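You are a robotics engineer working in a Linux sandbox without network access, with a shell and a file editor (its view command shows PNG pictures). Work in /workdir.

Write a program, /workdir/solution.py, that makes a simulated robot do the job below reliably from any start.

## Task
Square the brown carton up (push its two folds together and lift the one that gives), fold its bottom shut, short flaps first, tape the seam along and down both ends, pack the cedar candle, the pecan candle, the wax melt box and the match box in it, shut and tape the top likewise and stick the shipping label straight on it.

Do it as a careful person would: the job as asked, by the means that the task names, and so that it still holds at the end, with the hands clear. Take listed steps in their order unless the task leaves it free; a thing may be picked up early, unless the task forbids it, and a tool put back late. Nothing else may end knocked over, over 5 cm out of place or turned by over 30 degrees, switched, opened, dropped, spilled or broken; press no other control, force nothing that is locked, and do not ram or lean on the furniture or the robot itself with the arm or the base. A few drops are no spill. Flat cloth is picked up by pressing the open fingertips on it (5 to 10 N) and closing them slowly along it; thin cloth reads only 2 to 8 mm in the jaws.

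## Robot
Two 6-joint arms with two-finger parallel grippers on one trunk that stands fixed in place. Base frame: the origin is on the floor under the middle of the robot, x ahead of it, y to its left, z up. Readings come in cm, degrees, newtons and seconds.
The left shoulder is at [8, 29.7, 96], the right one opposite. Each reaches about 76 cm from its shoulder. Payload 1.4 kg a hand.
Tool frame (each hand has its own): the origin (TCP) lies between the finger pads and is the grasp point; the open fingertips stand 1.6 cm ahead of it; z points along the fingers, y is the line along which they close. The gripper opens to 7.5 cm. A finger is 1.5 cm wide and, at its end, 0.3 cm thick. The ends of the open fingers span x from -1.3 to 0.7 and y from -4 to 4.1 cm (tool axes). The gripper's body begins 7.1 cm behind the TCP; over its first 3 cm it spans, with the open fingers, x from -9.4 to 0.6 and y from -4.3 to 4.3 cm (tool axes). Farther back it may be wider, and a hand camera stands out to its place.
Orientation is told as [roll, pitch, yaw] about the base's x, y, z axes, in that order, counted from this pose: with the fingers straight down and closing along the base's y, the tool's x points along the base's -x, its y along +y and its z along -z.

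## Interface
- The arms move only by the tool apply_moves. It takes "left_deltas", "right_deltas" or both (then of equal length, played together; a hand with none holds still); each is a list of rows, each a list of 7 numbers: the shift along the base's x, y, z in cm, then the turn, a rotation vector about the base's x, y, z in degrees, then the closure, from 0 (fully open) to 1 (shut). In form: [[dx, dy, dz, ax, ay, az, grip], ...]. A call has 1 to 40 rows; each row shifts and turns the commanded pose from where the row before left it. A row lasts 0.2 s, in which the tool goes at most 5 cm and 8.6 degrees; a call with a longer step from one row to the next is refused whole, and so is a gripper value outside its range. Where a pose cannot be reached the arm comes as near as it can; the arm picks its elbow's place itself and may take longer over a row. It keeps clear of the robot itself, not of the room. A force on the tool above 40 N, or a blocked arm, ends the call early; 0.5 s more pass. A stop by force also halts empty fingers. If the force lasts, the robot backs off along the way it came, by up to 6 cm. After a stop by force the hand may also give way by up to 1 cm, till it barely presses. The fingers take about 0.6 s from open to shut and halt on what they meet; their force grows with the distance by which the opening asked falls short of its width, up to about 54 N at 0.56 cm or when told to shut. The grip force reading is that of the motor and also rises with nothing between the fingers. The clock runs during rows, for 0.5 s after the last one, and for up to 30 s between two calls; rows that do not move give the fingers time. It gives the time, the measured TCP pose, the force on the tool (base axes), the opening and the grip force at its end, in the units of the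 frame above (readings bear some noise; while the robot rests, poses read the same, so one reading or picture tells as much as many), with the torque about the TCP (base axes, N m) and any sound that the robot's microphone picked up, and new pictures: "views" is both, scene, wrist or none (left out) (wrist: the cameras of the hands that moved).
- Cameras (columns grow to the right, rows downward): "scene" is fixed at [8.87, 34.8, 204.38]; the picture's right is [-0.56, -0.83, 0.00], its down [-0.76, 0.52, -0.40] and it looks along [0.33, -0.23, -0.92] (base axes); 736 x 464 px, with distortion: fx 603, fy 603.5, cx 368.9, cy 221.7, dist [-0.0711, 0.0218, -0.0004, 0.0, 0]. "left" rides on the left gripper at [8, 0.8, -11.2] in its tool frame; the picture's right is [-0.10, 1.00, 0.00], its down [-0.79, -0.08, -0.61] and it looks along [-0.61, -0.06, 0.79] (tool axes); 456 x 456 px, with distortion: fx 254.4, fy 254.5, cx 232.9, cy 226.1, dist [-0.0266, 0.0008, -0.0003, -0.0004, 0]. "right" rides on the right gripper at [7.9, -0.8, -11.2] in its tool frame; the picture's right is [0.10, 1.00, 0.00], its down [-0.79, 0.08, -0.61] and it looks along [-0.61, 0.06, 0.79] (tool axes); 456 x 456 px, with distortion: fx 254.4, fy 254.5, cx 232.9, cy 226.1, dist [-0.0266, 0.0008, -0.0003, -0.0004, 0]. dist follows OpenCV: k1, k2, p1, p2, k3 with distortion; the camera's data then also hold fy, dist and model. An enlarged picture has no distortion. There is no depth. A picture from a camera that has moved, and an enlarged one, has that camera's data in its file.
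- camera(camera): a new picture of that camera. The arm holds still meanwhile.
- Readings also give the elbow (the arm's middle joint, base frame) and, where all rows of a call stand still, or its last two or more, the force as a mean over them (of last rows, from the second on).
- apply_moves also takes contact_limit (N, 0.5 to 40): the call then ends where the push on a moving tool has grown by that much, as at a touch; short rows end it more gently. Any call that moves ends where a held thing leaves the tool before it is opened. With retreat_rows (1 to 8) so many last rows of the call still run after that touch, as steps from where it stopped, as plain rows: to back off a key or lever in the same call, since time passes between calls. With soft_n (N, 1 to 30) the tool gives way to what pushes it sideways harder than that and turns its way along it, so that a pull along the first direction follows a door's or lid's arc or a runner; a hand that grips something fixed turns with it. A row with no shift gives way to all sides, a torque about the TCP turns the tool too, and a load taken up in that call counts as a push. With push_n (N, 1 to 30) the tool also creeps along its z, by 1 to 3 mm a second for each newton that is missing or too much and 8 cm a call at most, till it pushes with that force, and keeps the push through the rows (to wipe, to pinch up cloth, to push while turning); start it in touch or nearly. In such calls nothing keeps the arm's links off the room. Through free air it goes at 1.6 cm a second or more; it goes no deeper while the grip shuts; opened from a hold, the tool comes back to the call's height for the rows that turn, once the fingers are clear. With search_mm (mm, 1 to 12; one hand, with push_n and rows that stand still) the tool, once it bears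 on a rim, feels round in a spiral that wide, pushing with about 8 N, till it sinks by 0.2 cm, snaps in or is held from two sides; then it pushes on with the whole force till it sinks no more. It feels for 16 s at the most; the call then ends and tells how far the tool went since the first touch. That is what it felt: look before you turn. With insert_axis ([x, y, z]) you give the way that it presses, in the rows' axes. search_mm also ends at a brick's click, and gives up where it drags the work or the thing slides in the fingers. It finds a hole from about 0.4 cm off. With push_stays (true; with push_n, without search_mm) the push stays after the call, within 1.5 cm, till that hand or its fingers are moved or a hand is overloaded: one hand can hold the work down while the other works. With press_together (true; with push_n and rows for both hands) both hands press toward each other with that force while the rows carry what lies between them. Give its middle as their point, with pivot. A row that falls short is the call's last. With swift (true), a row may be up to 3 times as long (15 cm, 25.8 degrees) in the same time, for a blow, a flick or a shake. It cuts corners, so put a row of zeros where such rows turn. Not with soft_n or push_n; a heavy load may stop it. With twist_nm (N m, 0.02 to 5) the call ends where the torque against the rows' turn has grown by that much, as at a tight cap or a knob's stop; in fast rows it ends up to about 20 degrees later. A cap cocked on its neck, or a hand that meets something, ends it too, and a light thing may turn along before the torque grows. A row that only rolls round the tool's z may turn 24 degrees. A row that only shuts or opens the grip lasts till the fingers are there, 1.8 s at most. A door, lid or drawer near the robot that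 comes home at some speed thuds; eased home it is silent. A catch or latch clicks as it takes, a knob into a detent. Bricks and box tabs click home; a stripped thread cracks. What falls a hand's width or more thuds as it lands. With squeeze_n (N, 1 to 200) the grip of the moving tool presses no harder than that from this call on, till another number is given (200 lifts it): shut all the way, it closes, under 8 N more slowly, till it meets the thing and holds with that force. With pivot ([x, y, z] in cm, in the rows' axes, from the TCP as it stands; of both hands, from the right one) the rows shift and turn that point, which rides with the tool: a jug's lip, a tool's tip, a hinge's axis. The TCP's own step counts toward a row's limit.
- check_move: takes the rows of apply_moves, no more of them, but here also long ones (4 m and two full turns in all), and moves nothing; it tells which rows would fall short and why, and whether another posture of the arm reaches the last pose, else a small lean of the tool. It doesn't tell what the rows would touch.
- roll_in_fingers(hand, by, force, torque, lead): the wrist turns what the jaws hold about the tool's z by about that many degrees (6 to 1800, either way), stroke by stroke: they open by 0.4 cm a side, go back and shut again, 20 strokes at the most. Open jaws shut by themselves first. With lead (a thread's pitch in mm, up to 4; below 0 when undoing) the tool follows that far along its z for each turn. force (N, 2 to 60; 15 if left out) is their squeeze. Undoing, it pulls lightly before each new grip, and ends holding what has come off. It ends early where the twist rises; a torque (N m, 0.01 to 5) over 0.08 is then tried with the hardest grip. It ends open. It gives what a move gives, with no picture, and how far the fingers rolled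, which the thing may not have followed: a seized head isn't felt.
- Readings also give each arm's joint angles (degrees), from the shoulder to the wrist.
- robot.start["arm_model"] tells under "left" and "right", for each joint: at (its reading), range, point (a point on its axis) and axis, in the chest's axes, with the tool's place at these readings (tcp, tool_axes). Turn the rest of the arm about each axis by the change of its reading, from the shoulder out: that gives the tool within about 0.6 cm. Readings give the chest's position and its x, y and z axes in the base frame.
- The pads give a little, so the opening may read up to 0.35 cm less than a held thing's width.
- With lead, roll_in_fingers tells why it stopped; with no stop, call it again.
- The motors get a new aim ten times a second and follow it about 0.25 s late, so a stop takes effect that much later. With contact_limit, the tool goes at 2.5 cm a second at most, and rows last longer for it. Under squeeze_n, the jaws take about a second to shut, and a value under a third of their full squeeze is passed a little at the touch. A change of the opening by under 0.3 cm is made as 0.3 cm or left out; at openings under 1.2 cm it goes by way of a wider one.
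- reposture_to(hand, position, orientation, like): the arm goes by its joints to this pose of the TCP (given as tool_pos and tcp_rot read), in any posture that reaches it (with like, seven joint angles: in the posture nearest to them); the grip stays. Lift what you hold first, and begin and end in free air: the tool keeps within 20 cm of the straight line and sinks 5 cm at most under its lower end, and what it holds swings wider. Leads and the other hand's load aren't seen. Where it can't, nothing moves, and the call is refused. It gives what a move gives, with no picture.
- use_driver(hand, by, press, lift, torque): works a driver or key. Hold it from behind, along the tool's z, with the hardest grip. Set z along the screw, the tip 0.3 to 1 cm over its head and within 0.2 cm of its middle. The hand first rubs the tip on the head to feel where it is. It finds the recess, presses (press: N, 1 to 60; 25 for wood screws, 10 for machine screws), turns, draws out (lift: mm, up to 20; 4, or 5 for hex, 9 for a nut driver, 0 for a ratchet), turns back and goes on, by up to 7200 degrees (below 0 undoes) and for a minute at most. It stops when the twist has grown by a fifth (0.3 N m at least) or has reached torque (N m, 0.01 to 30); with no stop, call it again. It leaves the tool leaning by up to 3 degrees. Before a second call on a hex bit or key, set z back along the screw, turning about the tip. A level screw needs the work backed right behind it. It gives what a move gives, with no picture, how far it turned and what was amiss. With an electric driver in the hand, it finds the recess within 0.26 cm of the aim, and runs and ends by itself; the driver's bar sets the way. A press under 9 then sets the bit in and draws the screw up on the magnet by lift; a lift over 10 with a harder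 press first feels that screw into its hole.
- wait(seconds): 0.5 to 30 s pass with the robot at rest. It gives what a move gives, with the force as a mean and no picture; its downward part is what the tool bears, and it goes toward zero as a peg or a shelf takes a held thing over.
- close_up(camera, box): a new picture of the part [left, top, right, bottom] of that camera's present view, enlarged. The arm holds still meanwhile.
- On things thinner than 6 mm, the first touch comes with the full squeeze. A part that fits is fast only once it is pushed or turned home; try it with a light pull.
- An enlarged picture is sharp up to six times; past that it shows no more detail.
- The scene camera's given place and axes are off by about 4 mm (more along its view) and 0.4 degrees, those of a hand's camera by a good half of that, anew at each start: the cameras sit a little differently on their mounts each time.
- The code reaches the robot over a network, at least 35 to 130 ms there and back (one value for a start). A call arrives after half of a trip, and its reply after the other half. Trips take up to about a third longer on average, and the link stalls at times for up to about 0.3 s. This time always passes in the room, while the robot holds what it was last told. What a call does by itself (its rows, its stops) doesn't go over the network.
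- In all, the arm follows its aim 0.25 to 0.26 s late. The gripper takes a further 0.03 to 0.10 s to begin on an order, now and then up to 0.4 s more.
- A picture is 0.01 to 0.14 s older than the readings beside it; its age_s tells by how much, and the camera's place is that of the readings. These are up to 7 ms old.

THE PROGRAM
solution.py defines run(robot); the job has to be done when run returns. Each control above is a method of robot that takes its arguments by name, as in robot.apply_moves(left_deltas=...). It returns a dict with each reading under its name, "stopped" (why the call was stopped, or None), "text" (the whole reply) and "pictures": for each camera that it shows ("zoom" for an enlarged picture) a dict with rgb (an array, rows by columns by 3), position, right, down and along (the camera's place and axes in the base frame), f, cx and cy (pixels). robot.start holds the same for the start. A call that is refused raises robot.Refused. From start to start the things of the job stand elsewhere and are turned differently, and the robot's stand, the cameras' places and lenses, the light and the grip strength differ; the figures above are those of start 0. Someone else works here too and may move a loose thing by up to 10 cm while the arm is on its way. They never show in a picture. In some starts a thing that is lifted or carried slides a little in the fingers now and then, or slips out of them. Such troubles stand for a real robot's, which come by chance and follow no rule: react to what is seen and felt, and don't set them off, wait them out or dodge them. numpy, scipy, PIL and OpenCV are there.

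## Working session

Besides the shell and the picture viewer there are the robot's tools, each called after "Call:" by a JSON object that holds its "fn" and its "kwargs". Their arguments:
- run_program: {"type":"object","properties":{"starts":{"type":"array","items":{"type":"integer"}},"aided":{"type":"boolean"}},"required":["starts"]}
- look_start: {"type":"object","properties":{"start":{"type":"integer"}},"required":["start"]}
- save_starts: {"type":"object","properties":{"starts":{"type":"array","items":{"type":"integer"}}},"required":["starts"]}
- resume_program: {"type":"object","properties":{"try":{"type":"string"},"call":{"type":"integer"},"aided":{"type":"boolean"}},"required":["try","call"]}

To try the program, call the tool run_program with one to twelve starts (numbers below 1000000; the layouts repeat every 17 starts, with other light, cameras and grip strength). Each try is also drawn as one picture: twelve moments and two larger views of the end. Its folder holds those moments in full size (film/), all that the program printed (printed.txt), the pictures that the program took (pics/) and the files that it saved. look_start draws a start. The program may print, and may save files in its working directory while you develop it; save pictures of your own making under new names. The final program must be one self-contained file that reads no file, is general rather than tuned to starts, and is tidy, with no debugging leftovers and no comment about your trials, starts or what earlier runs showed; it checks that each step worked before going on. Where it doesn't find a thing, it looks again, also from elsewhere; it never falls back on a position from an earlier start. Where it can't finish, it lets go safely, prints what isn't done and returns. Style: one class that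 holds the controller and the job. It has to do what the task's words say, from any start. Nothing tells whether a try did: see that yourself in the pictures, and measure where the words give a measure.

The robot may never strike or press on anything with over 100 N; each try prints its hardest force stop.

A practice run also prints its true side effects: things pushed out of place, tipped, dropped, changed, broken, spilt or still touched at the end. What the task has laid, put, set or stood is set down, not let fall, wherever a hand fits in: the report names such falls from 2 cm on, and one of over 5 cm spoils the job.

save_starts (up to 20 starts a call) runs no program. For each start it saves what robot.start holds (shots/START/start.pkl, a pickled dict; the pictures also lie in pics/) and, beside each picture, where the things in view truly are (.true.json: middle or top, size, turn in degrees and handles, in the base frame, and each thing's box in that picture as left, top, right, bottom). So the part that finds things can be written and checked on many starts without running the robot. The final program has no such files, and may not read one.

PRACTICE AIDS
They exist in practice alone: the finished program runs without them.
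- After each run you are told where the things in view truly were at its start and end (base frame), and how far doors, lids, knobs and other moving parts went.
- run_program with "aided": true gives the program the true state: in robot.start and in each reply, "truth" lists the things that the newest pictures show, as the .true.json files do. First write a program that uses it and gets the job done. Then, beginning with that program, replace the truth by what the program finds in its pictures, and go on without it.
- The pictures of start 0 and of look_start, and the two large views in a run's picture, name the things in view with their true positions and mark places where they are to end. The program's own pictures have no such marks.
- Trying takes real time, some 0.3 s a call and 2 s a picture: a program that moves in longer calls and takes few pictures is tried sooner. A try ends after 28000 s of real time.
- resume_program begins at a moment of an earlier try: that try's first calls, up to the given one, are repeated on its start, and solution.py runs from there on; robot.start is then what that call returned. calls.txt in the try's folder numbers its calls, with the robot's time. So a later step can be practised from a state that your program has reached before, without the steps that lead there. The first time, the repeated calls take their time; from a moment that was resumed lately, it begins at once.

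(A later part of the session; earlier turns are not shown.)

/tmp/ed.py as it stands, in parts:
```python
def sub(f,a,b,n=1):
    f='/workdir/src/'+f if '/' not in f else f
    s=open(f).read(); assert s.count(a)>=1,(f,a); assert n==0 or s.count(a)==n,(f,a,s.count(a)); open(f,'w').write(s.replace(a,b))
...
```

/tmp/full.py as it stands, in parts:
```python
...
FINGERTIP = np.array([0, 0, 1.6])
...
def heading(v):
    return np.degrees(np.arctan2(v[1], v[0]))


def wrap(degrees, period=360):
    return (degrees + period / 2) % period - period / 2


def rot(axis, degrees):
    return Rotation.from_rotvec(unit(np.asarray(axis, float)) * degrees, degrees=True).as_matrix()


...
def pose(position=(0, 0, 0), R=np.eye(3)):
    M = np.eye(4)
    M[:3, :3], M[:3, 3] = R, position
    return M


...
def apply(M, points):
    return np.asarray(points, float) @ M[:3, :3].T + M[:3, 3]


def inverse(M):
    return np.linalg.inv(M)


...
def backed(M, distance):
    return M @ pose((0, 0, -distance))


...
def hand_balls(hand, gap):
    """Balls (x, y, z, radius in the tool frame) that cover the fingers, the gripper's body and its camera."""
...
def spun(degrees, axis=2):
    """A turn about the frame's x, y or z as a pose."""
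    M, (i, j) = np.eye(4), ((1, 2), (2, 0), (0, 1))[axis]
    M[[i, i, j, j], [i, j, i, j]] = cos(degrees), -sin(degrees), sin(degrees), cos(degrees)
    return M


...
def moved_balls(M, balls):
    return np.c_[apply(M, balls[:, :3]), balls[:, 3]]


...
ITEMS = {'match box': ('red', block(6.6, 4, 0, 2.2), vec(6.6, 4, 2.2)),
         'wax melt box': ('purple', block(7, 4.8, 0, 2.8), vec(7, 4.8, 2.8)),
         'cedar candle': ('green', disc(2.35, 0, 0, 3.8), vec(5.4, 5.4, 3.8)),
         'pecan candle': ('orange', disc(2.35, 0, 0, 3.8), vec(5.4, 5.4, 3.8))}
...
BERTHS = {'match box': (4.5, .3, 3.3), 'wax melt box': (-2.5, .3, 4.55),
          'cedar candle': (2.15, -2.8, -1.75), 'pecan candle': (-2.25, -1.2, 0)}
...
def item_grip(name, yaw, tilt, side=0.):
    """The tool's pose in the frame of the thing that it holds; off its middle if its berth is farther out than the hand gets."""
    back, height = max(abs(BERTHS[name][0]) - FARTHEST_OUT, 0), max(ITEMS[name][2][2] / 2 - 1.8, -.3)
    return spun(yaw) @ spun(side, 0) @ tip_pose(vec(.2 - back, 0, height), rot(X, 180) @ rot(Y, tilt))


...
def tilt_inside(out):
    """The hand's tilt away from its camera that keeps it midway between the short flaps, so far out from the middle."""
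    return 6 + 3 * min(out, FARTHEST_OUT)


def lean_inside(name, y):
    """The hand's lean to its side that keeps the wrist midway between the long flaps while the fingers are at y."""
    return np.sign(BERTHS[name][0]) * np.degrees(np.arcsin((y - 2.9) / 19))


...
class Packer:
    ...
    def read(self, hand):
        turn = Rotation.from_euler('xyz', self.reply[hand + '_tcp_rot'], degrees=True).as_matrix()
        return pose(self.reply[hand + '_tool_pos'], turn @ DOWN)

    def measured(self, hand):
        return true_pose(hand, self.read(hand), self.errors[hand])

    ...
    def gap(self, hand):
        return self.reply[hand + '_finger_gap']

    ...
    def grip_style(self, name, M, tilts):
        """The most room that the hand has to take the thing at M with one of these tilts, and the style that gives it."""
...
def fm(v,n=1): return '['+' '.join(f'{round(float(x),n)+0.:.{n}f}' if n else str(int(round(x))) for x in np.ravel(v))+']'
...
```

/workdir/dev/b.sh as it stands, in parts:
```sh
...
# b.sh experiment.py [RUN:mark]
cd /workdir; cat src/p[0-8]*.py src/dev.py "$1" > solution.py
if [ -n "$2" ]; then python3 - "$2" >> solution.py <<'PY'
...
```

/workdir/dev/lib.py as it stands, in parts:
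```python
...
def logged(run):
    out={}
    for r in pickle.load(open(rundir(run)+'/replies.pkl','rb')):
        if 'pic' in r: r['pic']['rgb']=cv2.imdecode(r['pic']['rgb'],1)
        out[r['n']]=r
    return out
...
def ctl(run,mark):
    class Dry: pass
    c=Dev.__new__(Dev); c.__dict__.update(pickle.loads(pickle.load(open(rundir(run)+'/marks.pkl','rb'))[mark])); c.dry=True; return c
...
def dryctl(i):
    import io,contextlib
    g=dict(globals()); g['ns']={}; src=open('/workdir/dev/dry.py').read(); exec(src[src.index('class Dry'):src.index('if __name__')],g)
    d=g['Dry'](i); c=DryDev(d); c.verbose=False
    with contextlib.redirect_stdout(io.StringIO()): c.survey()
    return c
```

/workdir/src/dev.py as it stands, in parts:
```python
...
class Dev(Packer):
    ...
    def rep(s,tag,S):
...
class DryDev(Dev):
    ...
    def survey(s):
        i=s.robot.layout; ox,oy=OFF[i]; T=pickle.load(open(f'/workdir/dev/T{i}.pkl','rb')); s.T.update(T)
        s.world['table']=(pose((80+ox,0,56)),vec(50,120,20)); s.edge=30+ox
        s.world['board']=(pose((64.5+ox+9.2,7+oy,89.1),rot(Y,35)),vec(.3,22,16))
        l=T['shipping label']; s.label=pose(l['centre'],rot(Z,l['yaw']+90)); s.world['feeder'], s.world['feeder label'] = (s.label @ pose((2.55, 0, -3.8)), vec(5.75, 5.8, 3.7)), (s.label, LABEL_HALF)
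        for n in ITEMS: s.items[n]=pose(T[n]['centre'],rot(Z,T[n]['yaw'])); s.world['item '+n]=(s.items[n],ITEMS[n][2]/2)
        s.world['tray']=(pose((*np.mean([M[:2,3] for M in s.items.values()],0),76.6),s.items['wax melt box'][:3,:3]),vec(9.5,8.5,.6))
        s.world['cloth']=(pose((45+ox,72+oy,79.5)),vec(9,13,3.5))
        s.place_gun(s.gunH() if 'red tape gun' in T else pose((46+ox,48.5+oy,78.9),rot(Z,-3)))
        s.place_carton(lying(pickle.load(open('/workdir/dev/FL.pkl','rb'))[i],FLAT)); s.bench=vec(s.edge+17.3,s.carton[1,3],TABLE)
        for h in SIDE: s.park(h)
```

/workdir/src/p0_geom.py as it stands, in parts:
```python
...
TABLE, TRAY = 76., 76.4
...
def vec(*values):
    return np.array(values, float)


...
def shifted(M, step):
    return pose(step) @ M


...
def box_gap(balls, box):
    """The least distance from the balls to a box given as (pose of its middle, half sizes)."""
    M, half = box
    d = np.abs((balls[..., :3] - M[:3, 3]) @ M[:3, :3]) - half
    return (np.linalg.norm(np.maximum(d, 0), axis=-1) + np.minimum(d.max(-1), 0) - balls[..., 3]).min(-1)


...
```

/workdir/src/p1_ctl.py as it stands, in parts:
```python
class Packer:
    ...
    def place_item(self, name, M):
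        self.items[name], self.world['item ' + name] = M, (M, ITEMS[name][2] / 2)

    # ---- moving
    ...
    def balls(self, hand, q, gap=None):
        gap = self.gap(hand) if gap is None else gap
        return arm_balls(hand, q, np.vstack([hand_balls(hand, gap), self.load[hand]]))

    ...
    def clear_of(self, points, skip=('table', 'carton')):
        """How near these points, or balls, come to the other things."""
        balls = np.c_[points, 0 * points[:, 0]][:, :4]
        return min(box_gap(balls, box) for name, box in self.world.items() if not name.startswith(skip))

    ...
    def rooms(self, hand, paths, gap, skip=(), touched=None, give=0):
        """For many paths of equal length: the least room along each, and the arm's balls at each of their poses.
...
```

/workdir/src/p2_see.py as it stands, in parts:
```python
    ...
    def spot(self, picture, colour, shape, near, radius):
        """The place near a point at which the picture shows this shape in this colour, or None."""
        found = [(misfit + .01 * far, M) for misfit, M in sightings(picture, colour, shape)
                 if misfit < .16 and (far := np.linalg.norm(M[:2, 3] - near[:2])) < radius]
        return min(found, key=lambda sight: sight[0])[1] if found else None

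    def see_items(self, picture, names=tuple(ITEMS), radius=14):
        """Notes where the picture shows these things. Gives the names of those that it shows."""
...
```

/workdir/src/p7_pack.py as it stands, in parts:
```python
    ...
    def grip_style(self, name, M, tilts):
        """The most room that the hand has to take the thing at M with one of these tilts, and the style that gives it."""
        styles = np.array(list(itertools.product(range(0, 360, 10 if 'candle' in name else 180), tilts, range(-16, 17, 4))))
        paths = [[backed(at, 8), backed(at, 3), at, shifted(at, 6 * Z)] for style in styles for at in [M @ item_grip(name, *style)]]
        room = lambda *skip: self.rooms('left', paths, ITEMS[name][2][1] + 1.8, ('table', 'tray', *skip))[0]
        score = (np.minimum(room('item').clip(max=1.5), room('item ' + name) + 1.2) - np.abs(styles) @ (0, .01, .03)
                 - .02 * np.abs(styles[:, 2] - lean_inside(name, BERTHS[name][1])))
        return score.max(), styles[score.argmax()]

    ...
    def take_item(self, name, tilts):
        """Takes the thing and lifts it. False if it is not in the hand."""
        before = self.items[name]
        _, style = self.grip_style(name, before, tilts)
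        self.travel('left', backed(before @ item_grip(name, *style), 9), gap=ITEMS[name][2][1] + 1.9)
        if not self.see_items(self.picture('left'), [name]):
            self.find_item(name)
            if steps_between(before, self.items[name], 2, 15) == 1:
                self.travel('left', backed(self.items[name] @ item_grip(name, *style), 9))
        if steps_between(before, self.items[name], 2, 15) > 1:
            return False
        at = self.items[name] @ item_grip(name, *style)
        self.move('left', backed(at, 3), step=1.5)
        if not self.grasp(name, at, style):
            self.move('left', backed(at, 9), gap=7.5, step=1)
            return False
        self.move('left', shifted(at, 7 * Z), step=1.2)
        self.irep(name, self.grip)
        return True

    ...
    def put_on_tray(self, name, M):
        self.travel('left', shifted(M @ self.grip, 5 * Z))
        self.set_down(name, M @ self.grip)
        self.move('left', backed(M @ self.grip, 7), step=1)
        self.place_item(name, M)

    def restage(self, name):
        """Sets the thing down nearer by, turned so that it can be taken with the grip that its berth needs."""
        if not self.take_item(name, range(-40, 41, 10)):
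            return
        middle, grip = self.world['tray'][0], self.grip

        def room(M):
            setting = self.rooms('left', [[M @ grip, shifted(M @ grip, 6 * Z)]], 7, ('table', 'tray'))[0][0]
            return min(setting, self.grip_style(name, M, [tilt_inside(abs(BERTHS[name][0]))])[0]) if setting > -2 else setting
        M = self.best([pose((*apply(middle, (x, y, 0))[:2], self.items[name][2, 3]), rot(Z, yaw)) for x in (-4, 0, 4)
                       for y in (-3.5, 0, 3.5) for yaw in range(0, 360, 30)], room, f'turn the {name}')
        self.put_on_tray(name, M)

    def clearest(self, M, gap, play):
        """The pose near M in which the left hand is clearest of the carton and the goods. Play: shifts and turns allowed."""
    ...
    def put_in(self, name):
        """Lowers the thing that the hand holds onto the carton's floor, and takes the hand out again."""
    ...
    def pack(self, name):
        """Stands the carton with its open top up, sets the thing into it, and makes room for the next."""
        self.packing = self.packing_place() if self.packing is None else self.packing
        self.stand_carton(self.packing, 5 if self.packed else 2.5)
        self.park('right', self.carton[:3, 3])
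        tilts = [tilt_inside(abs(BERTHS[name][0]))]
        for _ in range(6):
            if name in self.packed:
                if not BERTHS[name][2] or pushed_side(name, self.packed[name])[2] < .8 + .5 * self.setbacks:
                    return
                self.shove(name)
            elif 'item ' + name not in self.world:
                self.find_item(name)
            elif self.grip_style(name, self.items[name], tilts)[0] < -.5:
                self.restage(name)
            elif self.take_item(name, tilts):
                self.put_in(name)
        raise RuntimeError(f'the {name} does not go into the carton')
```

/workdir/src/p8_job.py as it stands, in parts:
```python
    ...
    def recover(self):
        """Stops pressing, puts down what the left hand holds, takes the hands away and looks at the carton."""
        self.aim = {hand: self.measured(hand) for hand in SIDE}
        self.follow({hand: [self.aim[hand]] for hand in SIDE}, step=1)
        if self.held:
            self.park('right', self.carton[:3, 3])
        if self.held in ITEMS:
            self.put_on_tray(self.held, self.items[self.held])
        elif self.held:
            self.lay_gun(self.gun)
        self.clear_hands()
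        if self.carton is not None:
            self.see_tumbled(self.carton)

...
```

View /workdir/dev/o.png

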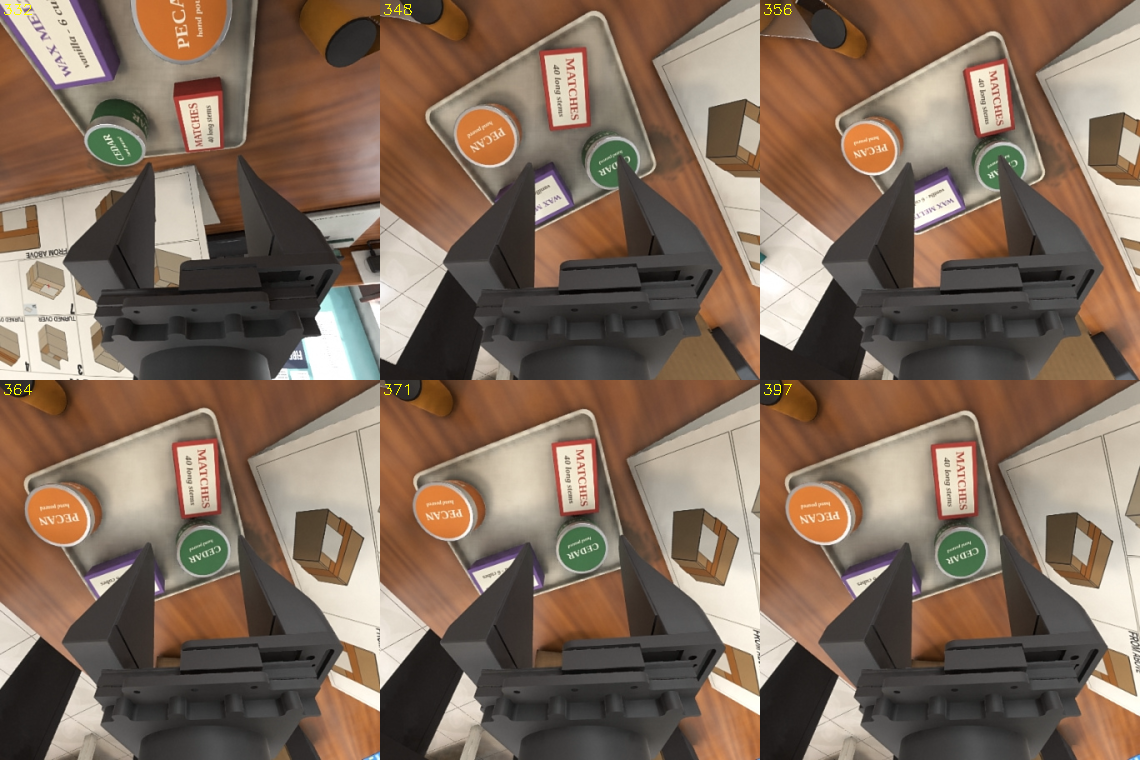

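```bash
cd /workdir; grep -n "def see_items" -A28 src/p2_see.py | cut -c1-200; python3 - <<'E'
exec(open('dev/lib.py').read())
L=logged('085.146'); c=ctl('085.146','s5'); c.verbose=False
print(c.errors['left'])
for n,ms in (332,(333,334,336,337)),(348,(349,350,351,352,353)),(358,(359,360,361)),(412,(413,414,415,416)):
    t=[t for t in L[n]['truth'] if t['name']=='match box'][0]
    T=pose(t['centre'],rot(Z,t['yaw']))
    c.items['match box']=T.copy()
    c.see_items(L[n]['pic'],['match box']); E=c.items['match box']
    print(n,'est-true',fm(apply(inverse(T),E[:3,3]),2), 'cam',fm(L[n]['pic']['position']))
    if abs(wrap(heading(E[:,0])-t['yaw']))>90: E=E@spun(180)
    for m in ms:
        c.reply=L[m]; M=inverse(E)@c.measured('left'); g=c.gap('left')/2
        print('  ',m,fm(apply(M,(-.3,-g,1.6))),fm(apply(M,(-.3,g,1.6))),fm(c.measured('left')[:3,3]-c.read('left')[:3,3]))
print(FINGERTIP)
E
```

```text
182:    def see_items(self, picture, names=tuple(ITEMS), radius=14):
183-        """Notes where the picture shows these things. Gives the names of those that it shows."""
184-        seen = []
185-        for name in names:
186-            colour, shape, size = ITEMS[name]
187-            near = self.items[name][:3, 3] if name in self.items else vec(self.bench[0], self.carton[1, 3] + 30, TRAY)
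188-            M = self.spot(picture, colour, shape + TRAY * Z, near, radius if name in self.items else 30)
189-            if M is not None:
190-                was = heading(self.items.get(name, M)[:, 0])
191-                yaw = was + ('candle' not in name) * wrap(heading(M[:, 0]) - was, 180)
192-                self.place_item(name, pose((*M[:2, 3], TRAY + size[2] / 2), rot(Z, yaw)))
193-                seen.append(name)
194-        return seen
195-
196-    def fit_gun(self, pictures, place, spread):
197-        """Of the poses that place makes of some parameters, the one that fits the gun's red parts, and how well it does."""
198-        views = [(picture, colour_likeness(picture, 'red')) for picture in pictures]
199-        p, quality = fit_boxes(views, lambda p: [(place(p) @ M, half) for M, half in GUN_RED], np.zeros(len(spread)), spread,
200-                               (4, 1.5, .5), self.random, .5)
201-        return place(p), quality
202-
203-    def see_gun(self, picture):
204-        """Notes where the picture shows the gun lying. False if it does not show it."""
205-        height = TABLE + GUN_HEIGHT
206-        hubs, handles = ([M[:3, 3] for misfit, M in sightings(picture, 'red', shape) if misfit < .25]
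207-                         for shape in (disc(HUB_RADIUS, 0, 0, height + HUB[2]), block(13, 2.2, height - 1.1, height + 1.1)))
208-        span = (HUB - HANDLE) * (1, 1, 0)
209-        guesses = [pose((hub + handle) / 2 + height * Z) @ spun(heading(hub - handle) - heading(span)) @ pose(-(HUB + HANDLE) / 2 * (1, 1, 0))
210-                   for hub in hubs for handle in handles if abs(np.linalg.norm(hub - handle) - np.linalg.norm(span)) < 1.2]
[ 0.69  0.73  0.08  3.47  1.08 -1.74 -0.11 -0.04  0.06  0.03 -0.07 -0.01  0.96 -0.02 -0.15  0.28 -0.3 ]
332 est-true [0.60 -1.00 0.00] cam [47.3 32.9 94.1]
   333 [-0.8 3.3 3.3] [-0.9 -2.6 3.2] [-0.6 0.9 -0.9]
   334 [-2.2 3.1 -0.2] [-2.3 -2.8 -0.2] [-0.7 0.9 -0.9]
   336 [-2.0 2.9 -0.8] [-2.1 -3.0 -0.8] [-0.7 0.9 -0.9]
   337 [-2.0 1.7 -0.8] [-2.0 -2.1 -0.8] [-0.7 0.9 -0.9]
348 est-true [-0.81 -0.98 0.00] cam [57.8 31.3 99.3]
   349 [3.0 -2.9 2.8] [3.0 2.9 3.7] [-0.5 1.3 -0.9]
   350 [1.9 -2.6 -0.1] [1.9 3.2 0.9] [-0.6 1.3 -1.0]
   351 [1.7 -2.3 -0.3] [1.7 3.5 0.8] [-0.6 1.3 -1.0]
   352 [1.4 -2.0 -0.5] [1.4 3.7 0.8] [-0.6 1.3 -1.0]
   353 [0.9 0.7 0.5] [0.9 1.6 0.7] [-0.5 1.3 -1.1]
358 est-true [-0.67 -0.72 0.00] cam [60.1 29.9 100.6]
   359 [3.3 -3.1 3.0] [3.3 2.8 4.0] [-0.5 1.4 -0.9]
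   360 [2.0 -2.9 -0.8] [2.0 3.1 0.2] [-0.5 1.4 -0.9]
   361 [2.0 -2.3 -0.8] [2.0 2.5 0.0] [-0.5 1.4 -0.9]
412 est-true [-0.90 -0.86 0.00] cam [61.5 29.7 98.9]
   413 [2.9 -2.8 2.7] [2.9 3.0 3.7] [-0.5 1.4 -0.9]
   414 [2.3 -2.8 -0.5] [2.2 3.0 0.4] [-0.6 1.4 -0.9]
   415 [2.1 -2.8 -0.8] [2.1 2.9 0.1] [-0.6 1.4 -0.9]
   416 [1.9 -1.9 -0.7] [1.9 2.5 0.0] [-0.6 1.4 -0.9]
[0.  0.  1.6]
```

```bash
cd /workdir; grep -n "def hand_balls" -B3 -A42 src/p0_geom.py | cut -c1-190; grep -n "def best" -A16 src/*.py | cut -c1-190; for d in runs/085*; do echo $d $(grep -ao "<turn the [^>]*>" $d/log.txt); done
```

```text
264-    return true_pose(hand, read, errors) @ nudge(errors[6:12], CAMERA) @ inverse(read)
265-
266-
267:def hand_balls(hand, gap):
268-    """Balls (x, y, z, radius in the tool frame) that cover the fingers, the gripper's body and its camera."""
269-    balls = []
270-    for z, out, radius, xs in ((1.35, .15, .25, (-.35, .35)), (0, .3, .35, (.25, -.6, -1.3)),
271-                               (-2, .55, .6, (0, -1.5, -3)), (-4.3, 1.1, 1, (-.4, -2.5, -4.5)),
272-                               (-5.8, 1.9, 1, (-.4, -3, -6, -8.5))):
273-        balls += [(x, s * (gap / 2 + out), z, radius) for s in (-1, 1) for x in xs]
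274-    balls += [(x, y, -7.5, 1.3) for x in (-.6, -4.4, -8.2) for y in (-3.1, 0, 3.1)]
275-    balls += [(-8.3, 0, -9.5, 1.5), (-4.4, 0, -10.5, 3), (-4.4, 0, -13.5, 3.1), (-4.4, 0, -16.6, 3.3)]
276-    balls += [(x, SIDE[hand] * .5, -11.5, .7) for x in (1, 2.5, 4, 5.5)] + [(8.7, SIDE[hand] * .8, -11.8, 1.8)]
277-    return np.array(balls)
278-
279-
280-def arm_balls(hand, q, tool_balls):
281-    """Balls in the base frame that cover the arm, after those that ride on its tool."""
282-    M, points, joint_axes = arm_frames(hand, q)
283-    shoulder, elbow, pitch, wrist = np.moveaxis(points[..., 1:5, :], -2, 0)
284-    k, along = joint_axes[..., 4, :], unit(pitch - elbow)
285-    knee = elbow + 5.8 * np.cross(along, joint_axes[..., 2, :]) + 1.4 * along
286-    links = [(wrist + 5.3 * k, 3.7), ((wrist + 4 * k + pitch) / 2, 3.7), (pitch, 4.4), (elbow, 5), (knee, 4.6)]
287-    links += [(knee + (pitch - knee) * t, 3.9) for t in (.2, .4, .6, .8)]
288-    links += [(elbow + (shoulder - elbow) * t, 3.9) for t in (.2, .4)]
289-    riding = np.einsum('...ij,kj->...ki', M[..., :3, :3], tool_balls[:, :3]) + M[..., None, :3, 3]
290-    centres = np.concatenate([riding, np.stack([p for p, _ in links], -2)], -2)
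291-    radii = np.r_[tool_balls[:, 3], [r for _, r in links]]
292-    return np.concatenate([centres, np.broadcast_to(radii[:, None], centres.shape[:-1] + (1,))], -1)
293-
294-
295-def box_gap(balls, box):
296-    """The least distance from the balls to a box given as (pose of its middle, half sizes)."""
297-    M, half = box
298-    d = np.abs((balls[..., :3] - M[:3, 3]) @ M[:3, :3]) - half
299-    return (np.linalg.norm(np.maximum(d, 0), axis=-1) + np.minimum(d.max(-1), 0) - balls[..., 3]).min(-1)
300-
301-
302-def arm_gap(balls, others):
303-    """The least distance between two arms, less what the robot itself keeps free round their links."""
304-    r, s = (b[..., 3] + np.r_[np.zeros(b.shape[-2] - len(LINK_GUARD)), LINK_GUARD] for b in (balls, others))
305-    d = np.linalg.norm(balls[..., :, None, :3] - others[..., None, :, :3], axis=-1)
306-    return (d - r[..., :, None] - s[..., None, :]).min((-1, -2))
307-
308-
309-def box_corners(M, half):
src/p3_open.py:4:    def best(self, options, score, what):
src/p3_open.py-5-        """The option with the highest score, which is its room in cm."""
src/p3_open.py-6-        room, choice = max(((score(option), k) for k, option in enumerate(options)))
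src/p3_open.py-7-        self.log_(what, options[choice] if 'square' not in what else [], room)
src/p3_open.py-8-        if room < -1.5:
src/p3_open.py-9-            raise RuntimeError(f'no room to {what}')
src/p3_open.py-10-        return options[choice]
src/p3_open.py-11-
src/p3_open.py-12-    def fold_pose(self, hand, flat, angle, along, outward, lean=None, standoff=0.):
src/p3_open.py-13-        """The pose of a shut hand with the edge of its fingertips in the crease of its fold, the short walls at this angle."""
src/p3_open.py-14-        if hand == 'left':
src/p3_open.py-15-            point = (along, LENGTH / 2 + standoff + np.interp(angle, [0, 60], [.3, .7]), np.interp(angle, [80, 95], [0, .5]))
src/p3_open.py-16-            usual = -np.clip(angle - 66, 34, 50)
src/p3_open.py-17-        else:
src/p3_open.py-18-            point, usual = (along, -LENGTH / 2 - WIDTH * cos(angle) - standoff - .3, WIDTH * sin(angle)), 15
src/p3_open.py-19-        return tip_pose(apply(flat, point), leaning(heading(flat[:, 0]), outward, usual if lean is None else lean))
src/p3_open.py-20-
--
src/p3_open.py:41:        def best(along):
src/p3_open.py-42-            found = {hand: max((room(hand, along, stance), stance) for stance in itertools.product((0, 10, 20, 30), FOLD_LEANS[hand]))
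src/p3_open.py-43-                     for hand in SIDE}
src/p3_open.py-44-            return min(min(found.values())[0], clear), along, {hand: stance for hand, (_, stance) in found.items()}
src/p3_open.py-45-
src/p3_open.py-46-        pushed = lying(flat @ pose(-2 * ENTRY_GAP * Y), FLAT)
src/p3_open.py-47-        clear = box_gap(np.insert(plate_points(carton_plates(pushed, angle=FLAT)), 3, 0, axis=1), self.world['feeder'])
src/p3_open.py-48-        return max(map(best, (-3, 0, 3)))
src/p3_open.py-49-
src/p3_open.py-50-    def slide_flat(self):
src/p3_open.py-51-        """Presses on the flat carton with both hands, and slides it to where they have more room at its folds."""
src/p3_open.py-52-        def room(frame):
src/p3_open.py-53-            K = lying(frame, FLAT)
src/p3_open.py-54-            clear = self.clear_of(plate_points(carton_plates(K, angle=FLAT)))
src/p3_open.py-55-            return min(self.fold_stances(frame)[0] if clear > 0 else clear - 2, K[0, 3] - self.edge - 8) - .01 * apart(frame, flat)
src/p3_open.py-56-
src/p3_open.py-57-        def pressing(frame, rise=0., force=np.zeros(3)):
runs/085_start144
runs/085_start145
runs/085_start146 <turn the match box: [59.5 29.8 77.5]-120 0.5> <turn the wax melt box: [50.7 23.9 77.8]90 1.1>
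runs/085_start147
runs/085_start148 <turn the match box: [51.5 38.7 77.5]-90 0.2>
runs/085_start149
runs/085_start150
runs/085_start151
runs/085_start152
runs/085_start154
runs/085_start155
runs/085_start157
```

```bash
cd /workdir; cat > dev/pk6.py <<'E'
exec(open('dev/lib.py').read())
def exact(c,name,M,style):
    at=M@item_grip(name,*style); w=ITEMS[name][2][1]; o=[]
    for other in ITEMS:
        if other==name or 'item '+other not in c.world: continue
        N,half=c.world['item '+other]; best=9
        for g in (w,w+1.9):
            for b in (0,1.5,3,5):
                B=moved_balls(backed(at,b),hand_balls('left',g)); l=(B[:,:3]-N[:3,3])@N[:3,:3]
                d=np.c_[np.hypot(l[:,0],l[:,1]),abs(l[:,2])]-half[1:] if 'candle' in other else abs(l)-half
                best=min(best,(np.linalg.norm(d.clip(0),axis=1)+np.minimum(d.max(1),0)-B[:,3]).min())
        o.append(best)
    return min(o+[9])
for i in map(int,sys.argv[1:]):
    c=dryctl(i); print(i,end=' ')
    for k in [k for k in c.world if k.startswith('carton')]: del c.world[k]
    for name in ITEMS:
        s,st=c.grip_style(name,c.items[name],[tilt_inside(abs(BERTHS[name][0]))])
        print(f'| {name[:3]} {fm(c.items[name][:2,3],0)} {wrap(heading(c.items[name][:,0])+st[0]):.0f} l{st[2]:.0f} s{s:.1f} e{exact(c,name,c.items[name],st):.1f}',end=' '); del c.world['item '+name]
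    print()
E
OMP_NUM_THREADS=1 python3 dev/pk6.py $(seq 0 16)
```

```text
0 | mat [50 35] 90 l0 s1.2 e0.8 | wax [58 26] -90 l4 s1.2 e0.7 | ced [58 34] 70 l0 s1.0 e2.6 | pec [50 26] -90 l0 s1.1 e9.0 
1 | mat [40 30] 90 l0 s1.2 e0.8 | wax [48 20] -90 l0 s1.2 e1.1 | ced [48 30] 60 l0 s1.0 e2.6 | pec [40 20] -90 l0 s1.1 e9.0 
2 | mat [55 30] 91 l-4 s1.2 e0.9 | wax [63 21] -89 l16 s0.5 e0.1 | ced [63 30] 71 l-12 s0.9 e1.3 | pec [55 21] -89 l0 s1.1 e9.0 
3 | mat [55 40] 90 l0 s1.2 e0.8 | wax [63 31] -90 l16 s0.5 e0.1 | ced [63 40] 80 l-12 s0.9 e1.3 | pec [55 31] -80 l0 s1.1 e9.0 
4 | mat [50 40] 90 l0 s1.2 e0.8 | wax [58 30] -90 l8 s1.1 e0.5 | ced [58 40] 80 l0 s1.0 e2.6 | pec [50 30] -90 l0 s1.1 e9.0 
5 | mat [54 30] 89 l0 s1.2 e0.8 | wax [62 20] -91 l12 s0.9 e0.3 | ced [62 29] 69 l-8 s0.9 e1.8 | pec [54 21] -91 l0 s1.1 e9.0 
6 | mat [42 34] 89 l0 s1.2 e0.8 | wax [50 25] -91 l0 s1.2 e1.1 | ced [50 34] 69 l0 s1.0 e2.6 | pec [42 25] -91 l0 s1.1 e9.0 
7 | mat [44 35] 90 l0 s1.2 e0.8 | wax [53 26] -90 l0 s1.2 e1.1 | ced [52 34] 70 l0 s1.0 e2.6 | pec [45 26] -90 l0 s1.1 e9.0 
8 | mat [30 20] 169 l0 s1.2 e0.8 | wax [40 26] 169 l0 s1.2 e1.1 | ced [31 28] 69 l0 s1.0 e3.1 | pec [38 18] 39 l0 s1.1 e9.0 
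9 | mat [38 35] 89 l0 s1.2 e0.8 | wax [46 25] -91 l0 s1.2 e1.1 | ced [46 34] 69 l0 s1.0 e2.6 | pec [38 26] -91 l0 s1.1 e9.0 
10 | mat [61 30] -9 l-16 s-53.2 e0.6 | wax [50 23] -9 l16 s-62.1 e1.6 | ced [59 22] 61 l-4 s1.0 e5.0 | pec [52 31] 61 l0 s1.1 e9.0 
11 | mat [45 30] 94 l0 s1.2 e0.8 | wax [54 21] -86 l0 s1.2 e1.1 | ced [53 30] 64 l0 s1.0 e2.6 | pec [46 20] -86 l0 s1.1 e9.0 
12 | mat [52 39] -17 l-16 s-27.4 e0.6 | wax [42 34] 163 l0 s1.2 e1.1 | ced [50 31] -107 l0 s1.0 e2.8 | pec [44 41] 83 l0 s1.1 e9.0 
13 | mat [42 41] 98 l0 s1.2 e0.8 | wax [51 33] -82 l0 s1.2 e1.1 | ced [50 42] 78 l0 s1.0 e2.6 | pec [43 32] -82 l0 s1.1 e9.0 
14 | mat [38 19] 82 l0 s1.2 e2.0 | wax [31 29] 82 l0 s1.2 e1.0 | ced [30 20] 82 l0 s1.0 e6.4 | pec [39 28] 82 l0 s1.1 e9.0 
15 | mat [49 22] 88 l0 s1.2 e2.0 | wax [41 31] 88 l0 s1.2 e1.1 | ced [41 22] 88 l0 s1.0 e6.5 | pec [49 31] 88 l0 s1.1 e9.0 
16 | mat [50 45] 90 l0 s1.2 e0.8 | wax [58 36] -90 l8 s1.1 e0.5 | ced [58 44] 80 l0 s1.0 e2.6 | pec [50 36] -90 l0 s1.1 e9.0 
```

```bash
cd /workdir; grep -n "self.world\b" src/p[2-8]*.py | cut -c1-210; grep -n "TRAY" src/p*.py | cut -c1-200; grep -n "def survey" -A52 src/p2_see.py | cut -c1-200
```

```text
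src/p2_see.py:171:        self.world['table'] = (pose((self.edge + 50, 0, TABLE - 20)), vec(50, 120, 20))
src/p2_see.py:172:        self.world['board'] = (pose((xs[foot], (across[0] + across[-1]) / 2, TABLE), rot(Y, 35)) @ pose((0, 0, 16)),
src/p2_see.py:238:            self.world['feeder'], self.world['feeder label'] = (M @ pose((2.55, 0, -3.8)), vec(5.75, 5.8, 3.7)), (M, LABEL_HALF)
src/p2_see.py:247:            self.world['cloth'] = (pose((low + high) / 2), (high - low) / 2)
src/p2_see.py:259:        self.world['unknown'] = (pose((70, 0, TABLE)), vec(50, 120, 8))
src/p2_see.py:263:        self.world['board'] = (pose((self.carton[0, 3] + REACH + 3, 0, TABLE), rot(Y, 35)) @ pose((0, 0, 16)), vec(.3, 40, 16))
src/p2_see.py:282:        self.world['tray'] = (pose((*middle, TABLE + .6), self.items['wax melt box'][:3, :3]), vec(9.5, 8.5, .6))
src/p2_see.py:283:        del self.world['unknown']
src/p3_open.py:47:        clear = box_gap(np.insert(plate_points(carton_plates(pushed, angle=FLAT)), 3, 0, axis=1), self.world['feeder'])
src/p6_gun.py:6:        self.world['gun head'] = (H @ pose((8.5, 1.7, 0)), vec(9.3, 6.3, GUN_HEIGHT))
src/p6_gun.py:7:        self.world['gun handle'] = (H @ pose((-6.5, 0, 0)), vec(6.5, 1.3, 1.5))
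src/p6_gun.py:46:        del self.world['gun head'], self.world['gun handle']
src/p6_gun.py:52:        if 'gun head' not in self.world:
src/p6_gun.py:128:        return min(margin.min() / 5, *(box_gap(balls, box).min() for name, box in self.world.items() if not name.startswith(('carton', 'gun'))))
src/p6_gun.py:233:        if self.gun_home is not None and ('gun head' not in self.world or steps_between(self.gun, self.gun_home, 2.5, 12) > 1):
src/p7_pack.py:29:        if 'item ' + name not in self.world and self.search_carton(name):
src/p7_pack.py:44:        del self.world['item ' + name]
src/p7_pack.py:87:        middle, grip = self.world['tray'][0], self.grip
src/p7_pack.py:196:            elif 'item ' + name not in self.world:
src/p0_geom.py:19:TABLE, TRAY = 76., 76.4
src/p1_ctl.py:113:            self.lost_at = np.r_[self.tip('left')[:2], TRAY]
src/p2_see.py:187:            near = self.items[name][:3, 3] if name in self.items else vec(self.bench[0], self.carton[1, 3] + 30, TRAY)
src/p2_see.py:188:            M = self.spot(picture, colour, shape + TRAY * Z, near, radius if name in self.items else 30)
src/p2_see.py:192:                self.place_item(name, pose((*M[:2, 3], TRAY + size[2] / 2), rot(Z, yaw)))
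267:    def survey(self):
268-        """Finds the things round the carton."""
269-        self.find_bench()
270-        whole = self.picture('scene')
271-        self.card = card_colour(whole, plate_points(carton_plates(self.carton, None, FLAT)))
272-        for see in (self.see_items, self.see_gun, self.see_label):
273-            see(whole)
274-        beside = lambda *steps: [self.bench + (x, y, 3) for y in steps for x in (0, -6)]
275-        known = lambda M: [] if M is None else [M[:3, 3]]
276-        self.seek('right', self.see_label, known(self.label) + beside(-28, -36), 'label', 28)
277-        self.park('right', self.bench)
278-        self.seek('left', lambda picture: self.see_cloth(picture) or self.see_gun(picture), known(self.gun) + beside(50, 58, 42), 'tape gun', 42)
279-        middle = [np.mean([M[:3, 3] for M in self.items.values()], 0)] * 2 if self.items else []
280-        self.seek('left', lambda picture: self.see_items(picture) and len(self.items) == len(ITEMS), middle + beside(30, 38), 'goods')
281-        middle = np.mean([M[:2, 3] for M in self.items.values()], 0)
282-        self.world['tray'] = (pose((*middle, TABLE + .6), self.items['wax melt box'][:3, :3]), vec(9.5, 8.5, .6))
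283-        del self.world['unknown']
```

```bash
cd /workdir; python3 - <<'E'
exec(open('dev/ed.py').read())
sub('src/p0_geom.py','''    """The least distance from the balls to a box given as (pose of its middle, half sizes)."""
    M, half = box
    d = np.abs((balls[..., :3] - M[:3, 3]) @ M[:3, :3]) - half
''','''    """The least distance from the balls to a box given as (pose of its middle, half sizes). Two sizes make it a cylinder."""
    M, half = box
    d = np.abs((balls[..., :3] - M[:3, 3]) @ M[:3, :3])
    d = (d if len(half) == 3 else np.stack([np.hypot(d[..., 0], d[..., 1]), d[..., 2]], -1)) - half
''')
sub('src/p1_ctl.py','''        self.items[name], self.world['item ' + name] = M, (M, ITEMS[name][2] / 2)
''','''        """Notes where the thing stands: on the tray, or on the table beside it."""
        half = ITEMS[name][2] / 2
        beside = 'tray' in self.world and box_gap(np.array([[*M[:2, 3], TRAY, 0]]), self.world['tray']) > 2
        M = pose((*M[:2, 3], (TABLE if beside else TRAY) + half[2]), M[:3, :3])
        self.items[name], self.world['item ' + name] = M, (M, half[1:] if 'candle' in name else half)
''')
sub('src/p2_see.py','''            M = self.spot(picture, colour, shape + TRAY * Z, near, radius if name in self.items else 30)
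''','''            floor = near[2] - size[2] / 2 if name in self.items else TRAY
            M = self.spot(picture, colour, shape + floor * Z, near, radius if name in self.items else 30)
''')
sub('src/p2_see.py','''pose((*M[:2, 3], TRAY + size[2] / 2), rot(Z, yaw)))''','''pose(M[:3, 3], rot(Z, yaw)))''')
sub('src/p7_pack.py','''        room = lambda *skip: self.rooms('left', paths, ITEMS[name][2][1] + 1.8, ('table', 'tray', *skip))[0]
        score = (np.minimum(room('item').clip(max=1.5), room('item ' + name) + 1.2) - np.abs(styles) @ (0, .01, .03)
                 - .02 * np.abs(styles[:, 2] - lean_inside(name, BERTHS[name][1])))
''','''        room = np.min([self.rooms('left', paths, ITEMS[name][2][1] + spread, ('table', 'tray', skip))[0] + allowed
                       for spread, skip, allowed in ((2, 'item', 0), (2, 'item ' + name, .8), (0, 'item ' + name, .8))], 0)
        score = room.clip(max=2) - np.abs(styles) @ (0, .01, .03) - .02 * np.abs(styles[:, 2] - lean_inside(name, BERTHS[name][1]))
''')
rep('src/p7_pack.py','restage','''    def restage(self, name):
        """Sets the thing down in a free place, turned so that it can be taken with the grip that its berth needs."""
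        if not self.take_item(name, range(-40, 41, 10)):
            return

        def room(M):
            setting = self.rooms('left', [[M @ self.grip, shifted(M @ self.grip, 6 * Z)]], 7, ('table', 'tray'))[0][0]
            return min(setting, self.grip_style(name, M, [tilt_inside(abs(BERTHS[name][0]))])[0]) if setting > -2 else setting
        places = [vec(x, y, TABLE + ITEMS[name][2][2] / 2) for x in np.arange(self.edge + 6, 58, 2) for y in range(10, 48, 2)]
        free = sorted((place for place in places if self.clear_of(place[None], 'table') > 6.5), key=lambda place: np.hypot(*place[:2] - (42, 30)))
        M = self.best([pose(place, rot(Z, yaw)) for place in (self.items[name][:3, 3], *free[:20:4]) for yaw in range(0, 360, 30)],
                      room, f'turn the {name}')
        self.put_on_tray(name, M)
''')
sub('src/p7_pack.py','gap=ITEMS[name][2][1] + 1.9)','gap=ITEMS[name][2][1] + 2.1)')
sub('src/p7_pack.py','''        tilts = [tilt_inside(abs(BERTHS[name][0]))]
        for _ in range(6):''','''        tilts, misses = [tilt_inside(abs(BERTHS[name][0]))], 0
        for _ in range(9):''')
sub('src/p7_pack.py','''            elif self.grip_style(name, self.items[name], tilts)[0] < -.5:
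                self.restage(name)
            elif self.take_item(name, tilts):
                self.put_in(name)
''','''            elif misses == 2 or self.grip_style(name, self.items[name], tilts)[0] < -.2:
                self.restage(name)
                misses = 0
            elif self.take_item(name, tilts):
                self.put_in(name)
            else:
                misses += 1
''')
import re
for f in ('src/p7_pack.py','src/p8_job.py'):
    s=open(f).read(); open(f,'w').write(s.replace('put_on_tray','put_aside'))
sub('src/dev.py',"s.items[n]=pose(T[n]['centre'],rot(Z,T[n]['yaw'])); s.world['item '+n]=(s.items[n],ITEMS[n][2]/2)","s.place_item(n,pose(T[n]['centre'],rot(Z,T[n]['yaw'])))")
sub('dev/pk6.py',"-half[1:] if","-half if")
E
OMP_NUM_THREADS=1 python3 dev/pk6.py 0 2 3 4 5 10 12; grep -ac "Could not" /tmp/d*.txt | tr '\n' ' '; ls -lt /tmp/d*.txt | head -4
```

```text
0 | mat [50 35] 90 l0 s0.8 e0.8 | wax [58 26] -90 l4 s1.0 e0.7 | ced [58 34] 70 l0 s1.5 e2.6 | pec [50 26] -90 l0 s1.6 e9.0 
2 | mat [55 30] 91 l-4 s0.7 e0.9 | wax [63 21] -89 l16 s0.0 e0.1 | ced [63 30] 71 l-12 s1.4 e1.3 | pec [55 21] -89 l0 s1.6 e9.0 
3 | mat [55 40] 90 l0 s0.8 e0.8 | wax [63 31] -90 l16 s0.0 e0.1 | ced [63 40] 80 l-12 s1.4 e1.3 | pec [55 31] -80 l0 s1.6 e9.0 
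4 | mat [50 40] 90 l0 s0.8 e0.8 | wax [58 30] -90 l4 s0.9 e0.7 | ced [58 40] 80 l0 s1.5 e2.6 | pec [50 30] -90 l0 s1.6 e9.0 
5 | mat [54 30] 89 l0 s0.7 e0.8 | wax [62 20] -91 l12 s0.4 e0.3 | ced [62 29] 69 l-8 s1.4 e1.8 | pec [54 21] -91 l0 s1.6 e9.0 
10 | mat [61 30] -9 l-16 s-53.2 e0.6 | wax [50 23] -9 l16 s-62.1 e1.6 | ced [59 22] 61 l-4 s1.5 e5.0 | pec [52 31] 71 l0 s1.6 e9.0 
12 | mat [52 39] -17 l-16 s-27.4 e0.6 | wax [42 34] 163 l-4 s1.4 e1.4 | ced [50 31] -97 l0 s1.5 e2.6 | pec [44 41] 83 l0 s1.6 e9.0 
/tmp/d0.txt:0 /tmp/d1.txt:0 /tmp/d10.txt:0 /tmp/d11.txt:0 /tmp/d12.txt:0 /tmp/d13.txt:0 /tmp/d14.txt:0 /tmp/d15.txt:0 /tmp/d16.txt:0 /tmp/d2.txt:0 /tmp/d3.txt:0 /tmp/d4.txt:0 /tmp/d5.txt:0 /tmp/d6.txt:0 /tmp/d7.txt:0 /tmp/d8.txt:0 /tmp/d9.txt:0 -rw-r--r-- 1 agent agent     0 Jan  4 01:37 /tmp/d3.txt
-rw-r--r-- 1 agent agent 20682 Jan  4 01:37 /tmp/d1.txt
-rw-r--r-- 1 agent agent     0 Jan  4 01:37 /tmp/d2.txt
-rw-r--r-- 1 agent agent 20849 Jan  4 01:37 /tmp/d0.txtTraceback (most recent call last):
  File "<stdin>", line 29, in <module>
  File "<string>", line 7, in rep
FileNotFoundError: [Errno 2] No such file or directory: '/workdir/src/src/p7_pack.py'
```

```bash
cd /workdir; cat dev/ed.py; python3 - <<'E'
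exec(open('dev/ed.py').read())
rep('p7_pack.py','restage','''    def restage(self, name):
        """Sets the thing down in a free place, turned so that it can be taken with the grip that its berth needs."""
        if not self.take_item(name, range(-40, 41, 10)):
            return

        def room(M):
            setting = self.rooms('left', [[M @ self.grip, shifted(M @ self.grip, 6 * Z)]], 7, ('table', 'tray'))[0][0]
            return min(setting, self.grip_style(name, M, [tilt_inside(abs(BERTHS[name][0]))])[0]) if setting > -2 else setting
        places = [vec(x, y, TABLE + ITEMS[name][2][2] / 2) for x in np.arange(self.edge + 6, 58, 2) for y in range(10, 48, 2)]
        free = sorted((place for place in places if self.clear_of(place[None], 'table') > 6.5), key=lambda place: np.hypot(*place[:2] - (42, 30)))
        M = self.best([pose(place, rot(Z, yaw)) for place in (self.items[name][:3, 3], *free[:20:4]) for yaw in range(0, 360, 30)],
                      room, f'turn the {name}')
        self.put_on_tray(name, M)
''')
sub('src/p7_pack.py','gap=ITEMS[name][2][1] + 1.9)','gap=ITEMS[name][2][1] + 2.1)')
sub('src/p7_pack.py','''        tilts = [tilt_inside(abs(BERTHS[name][0]))]
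        for _ in range(6):''','''        tilts, misses = [tilt_inside(abs(BERTHS[name][0]))], 0
        for _ in range(9):''')
sub('src/p7_pack.py','''            elif self.grip_style(name, self.items[name], tilts)[0] < -.5:
                self.restage(name)
            elif self.take_item(name, tilts):
                self.put_in(name)
''','''            elif misses == 2 or self.grip_style(name, self.items[name], tilts)[0] < -.2:
                self.restage(name)
                misses = 0
            elif self.take_item(name, tilts):
                self.put_in(name)
            else:
                misses += 1
''')
import re
for f in ('src/p7_pack.py','src/p8_job.py'):
    s=open(f).read(); open(f,'w').write(s.replace('put_on_tray','put_aside'))
sub('src/dev.py',"s.items[n]=pose(T[n]['centre'],rot(Z,T[n]['yaw'])); s.world['item '+n]=(s.items[n],ITEMS[n][2]/2)","s.place_item(n,pose(T[n]['centre'],rot(Z,T[n]['yaw'])))")
s=open('dev/pk6.py').read(); open('dev/pk6.py','w').write(s.replace("-half[1:] if","-half if"))
E
OMP_NUM_THREADS=1 python3 dev/pk6.py 0 2 3 4 5 10 12; cat dev/dry.py; cat dev/lh.py
```

```text
def sub(f,a,b,n=1):
    f='/workdir/src/'+f if '/' not in f else f
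    s=open(f).read(); assert s.count(a)>=1,(f,a); assert n==0 or s.count(a)==n,(f,a,s.count(a)); open(f,'w').write(s.replace(a,b))
def rep(f,name,new):
    """replace a whole def"""
    import re
    f='/workdir/src/'+f; s=open(f).read()
    m=re.search(r'^( *)def '+name+r'\(',s,re.M); ind=m.group(1)
    e=re.search(r'\n\n+(?= {0,%d}\S)'%len(ind),s[m.start():]); end=m.start()+e.start() if e else len(s.rstrip('\n'))
    open(f,'w').write(s[:m.start()]+new.strip('\n')+s[end:])
0 | mat [50 35] 90 l-4 s1.3 e0.9 | wax [58 26] -90 l4 s1.2 e0.7 | ced [58 34] 70 l0 s1.5 e2.6 | pec [50 26] -90 l0 s1.6 e9.0 
2 | mat [55 30] 91 l-4 s1.3 e0.9 | wax [63 21] -89 l16 s0.1 e0.1 | ced [63 30] 71 l-12 s1.4 e1.3 | pec [55 21] -89 l0 s1.6 e9.0 
3 | mat [55 40] 90 l0 s1.3 e0.8 | wax [63 31] -90 l16 s0.1 e0.1 | ced [63 40] 80 l-12 s1.4 e1.3 | pec [55 31] -80 l0 s1.6 e9.0 
4 | mat [50 40] 90 l-4 s1.3 e0.9 | wax [58 30] 90 l-4 s1.0 e0.7 | ced [58 40] 80 l0 s1.5 e2.6 | pec [50 30] -90 l0 s1.6 e9.0 
5 | mat [54 30] 89 l-4 s1.3 e0.9 | wax [62 20] -91 l12 s0.4 e0.3 | ced [62 29] 69 l-8 s1.4 e1.8 | pec [54 21] -91 l0 s1.6 e9.0 
10 | mat [61 30] -9 l-16 s-53.2 e0.6 | wax [50 23] -9 l16 s-62.1 e1.6 | ced [59 22] 61 l-4 s1.5 e5.0 | pec [52 31] 71 l0 s1.6 e9.0 
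12 | mat [52 39] -17 l-16 s-27.4 e0.6 | wax [42 34] 163 l0 s1.5 e1.1 | ced [50 31] -97 l0 s1.5 e2.6 | pec [44 41] 83 l0 s1.6 e9.0 
#!/usr/bin/env python3
"""kinematic dry run of solution.py: dry.py START | dry.py RUN:CALL [-v]"""
import io,contextlib,os,sys
exec(open('/workdir/dev/lib.py').read())
class Dry:
    class Refused(Exception): pass
    def __init__(s,arg):
        i=s.layout=int(arg)%17; s.start=pickle.load(open(f'/workdir/shots/{i}/start.pkl','rb')); s.start['truth']=list(truth_of(i).values())
        if 'STATE' in ns:
            import base64,zlib; st=pickle.loads(zlib.decompress(base64.b85decode(ns['STATE']))); s.start.update(st['reply']); s.start['truth']=list(st['now'].values())
        s.n=0; s.msg=[]; s.ctl=None
        s.M={h:pose(s.start[h+'_tool_pos'],rpy(*s.start[h+'_tcp_rot'])) for h in SIDE}; s.g={h:s.start[h+'_finger_gap'] for h in SIDE}
        if 'STATE' in ns: s.M=dict(st['sent'])
    def sag(s,h):
        w,p=s.ctl.weight[h]; return loaded(h,s.M[h],-w*Z,apply(s.M[h],p)) if w else s.M[h]
    def reply(s):
        r=dict(s.start); r['stopped']=None; r['text']=''
        for k in [k for k in r if 'out of reach' in k]: del r[k]
        for h in SIDE:
            M=s.sag(h); r[h+'_tool_pos']=list(M[:3,3]); r[h+'_tcp_rot']=list(Rotation.from_matrix(M[:3,:3]@DOWN).as_euler('xyz',degrees=True)); r[h+'_finger_gap']=s.g[h]
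        r['pictures']=dict(s.start['pictures'],zoom=s.start['pictures']['scene']); return r
    def apply_moves(s,left_deltas=None,right_deltas=None,**kw):
        s.n+=1; D={h:d for h,d in zip(SIDE,(left_deltas,right_deltas)) if d}; W={}; c=s.ctl
        def w(k,v,lim):
            if v<lim: W[k]=min(W.get(k,99),round(float(v),1))
        for i in range(len(next(iter(D.values())))):
            for h,d in D.items():
                r=d[i]; assert np.linalg.norm(r[:3])<=5 and np.linalg.norm(r[3:6])<=8.6
                s.M[h]=pose(s.M[h][:3,3]+r[:3],Rotation.from_rotvec(r[3:6],degrees=True).as_matrix()@s.M[h][:3,:3]); s.g[h]=7.5*(1-r[6])
            Q={h:solve_joints(h,s.sag(h)) for h in SIDE}; B={h:c.balls(h,solve_joints(h,true_pose(h,s.sag(h),c.errors[h]))[0],s.g[h]) for h in SIDE}
            for h in D:
                q,m=Q[h]; w(f'{h[0]}:j{np.minimum(q-JOINT_LOW,JOINT_HIGH-q).argmin()}',m,4)
                for k,b in c.world.items(): w(f'{h[0]}:{k}',box_gap(B[h],b),-.5 if k=='robot' else 1.5 if k=='mast' else float(os.environ.get("LIM",.5)))
            w('arms',arm_gap(B['left'],B['right']),1.5)
        if W: s.msg.append(f'{c.n+1}:'+' '.join(f'{k}={v}' for k,v in W.items()))
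        return s.reply()
    def camera(s,**k): s.n+=1; return s.reply()
    close_up=wait=camera
if __name__=='__main__':
    os.chdir('/tmp'); ns={}; exec(open(os.environ.get('SOL','/workdir/solution.py')).read(),ns)
    d=Dry(sys.argv[1])
    try:
        with contextlib.redirect_stdout(sys.stdout if '-v' in sys.argv else io.StringIO()): ns['run'](d)
    finally: print(' | '.join(d.msg) or 'clear', f'({d.n} calls)')
exec(open('/workdir/dev/lib.py').read())
for d in sorted(glob.glob(f'/workdir/runs/{sys.argv[1]}_*')):
    log=open(d+'/log.txt').read().replace('\n',' ')
    m=re.search(r'#(\d+) saw[^#]*<held: ',log)
    if not m: continue
    n=int(m.group(1))+1; L=logged(d); c=ctl(d,'s12')
    st=[int(v) for v in re.search(r'take the label: \[([^\]]*)',log).group(1).split()]
    c.reply=[L[k] for k in range(n) if k in L and 'left_tool_pos' in L[k]][-1]; c.label_hold=st[1:]
    c.aim={h:c.measured(h) for h in SIDE}; c.log=[{}]; c.n=0
    c.call=lambda name,**k: {'pictures':{'zoom':L[n]['pic'],'scene':L[n]['pic']}}
    picture=L[n]['pic']; M=c.measured('right')
    shape = lambda p: apply(M @ inverse(label_grip(*c.label_hold, p[:3])), hanging_label(LABEL_DROOP + p[3]))
    fits = [(*fit_outline(picture, o, shape, vec(.6, .6, 8, 8)),len(o)) for o in blobs(picture, 'white')]
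    print(d[-3:],[(fm(p),round(m,2),l) for p,m,l in sorted(fits,key=lambda f:f[1])[:2]])
```

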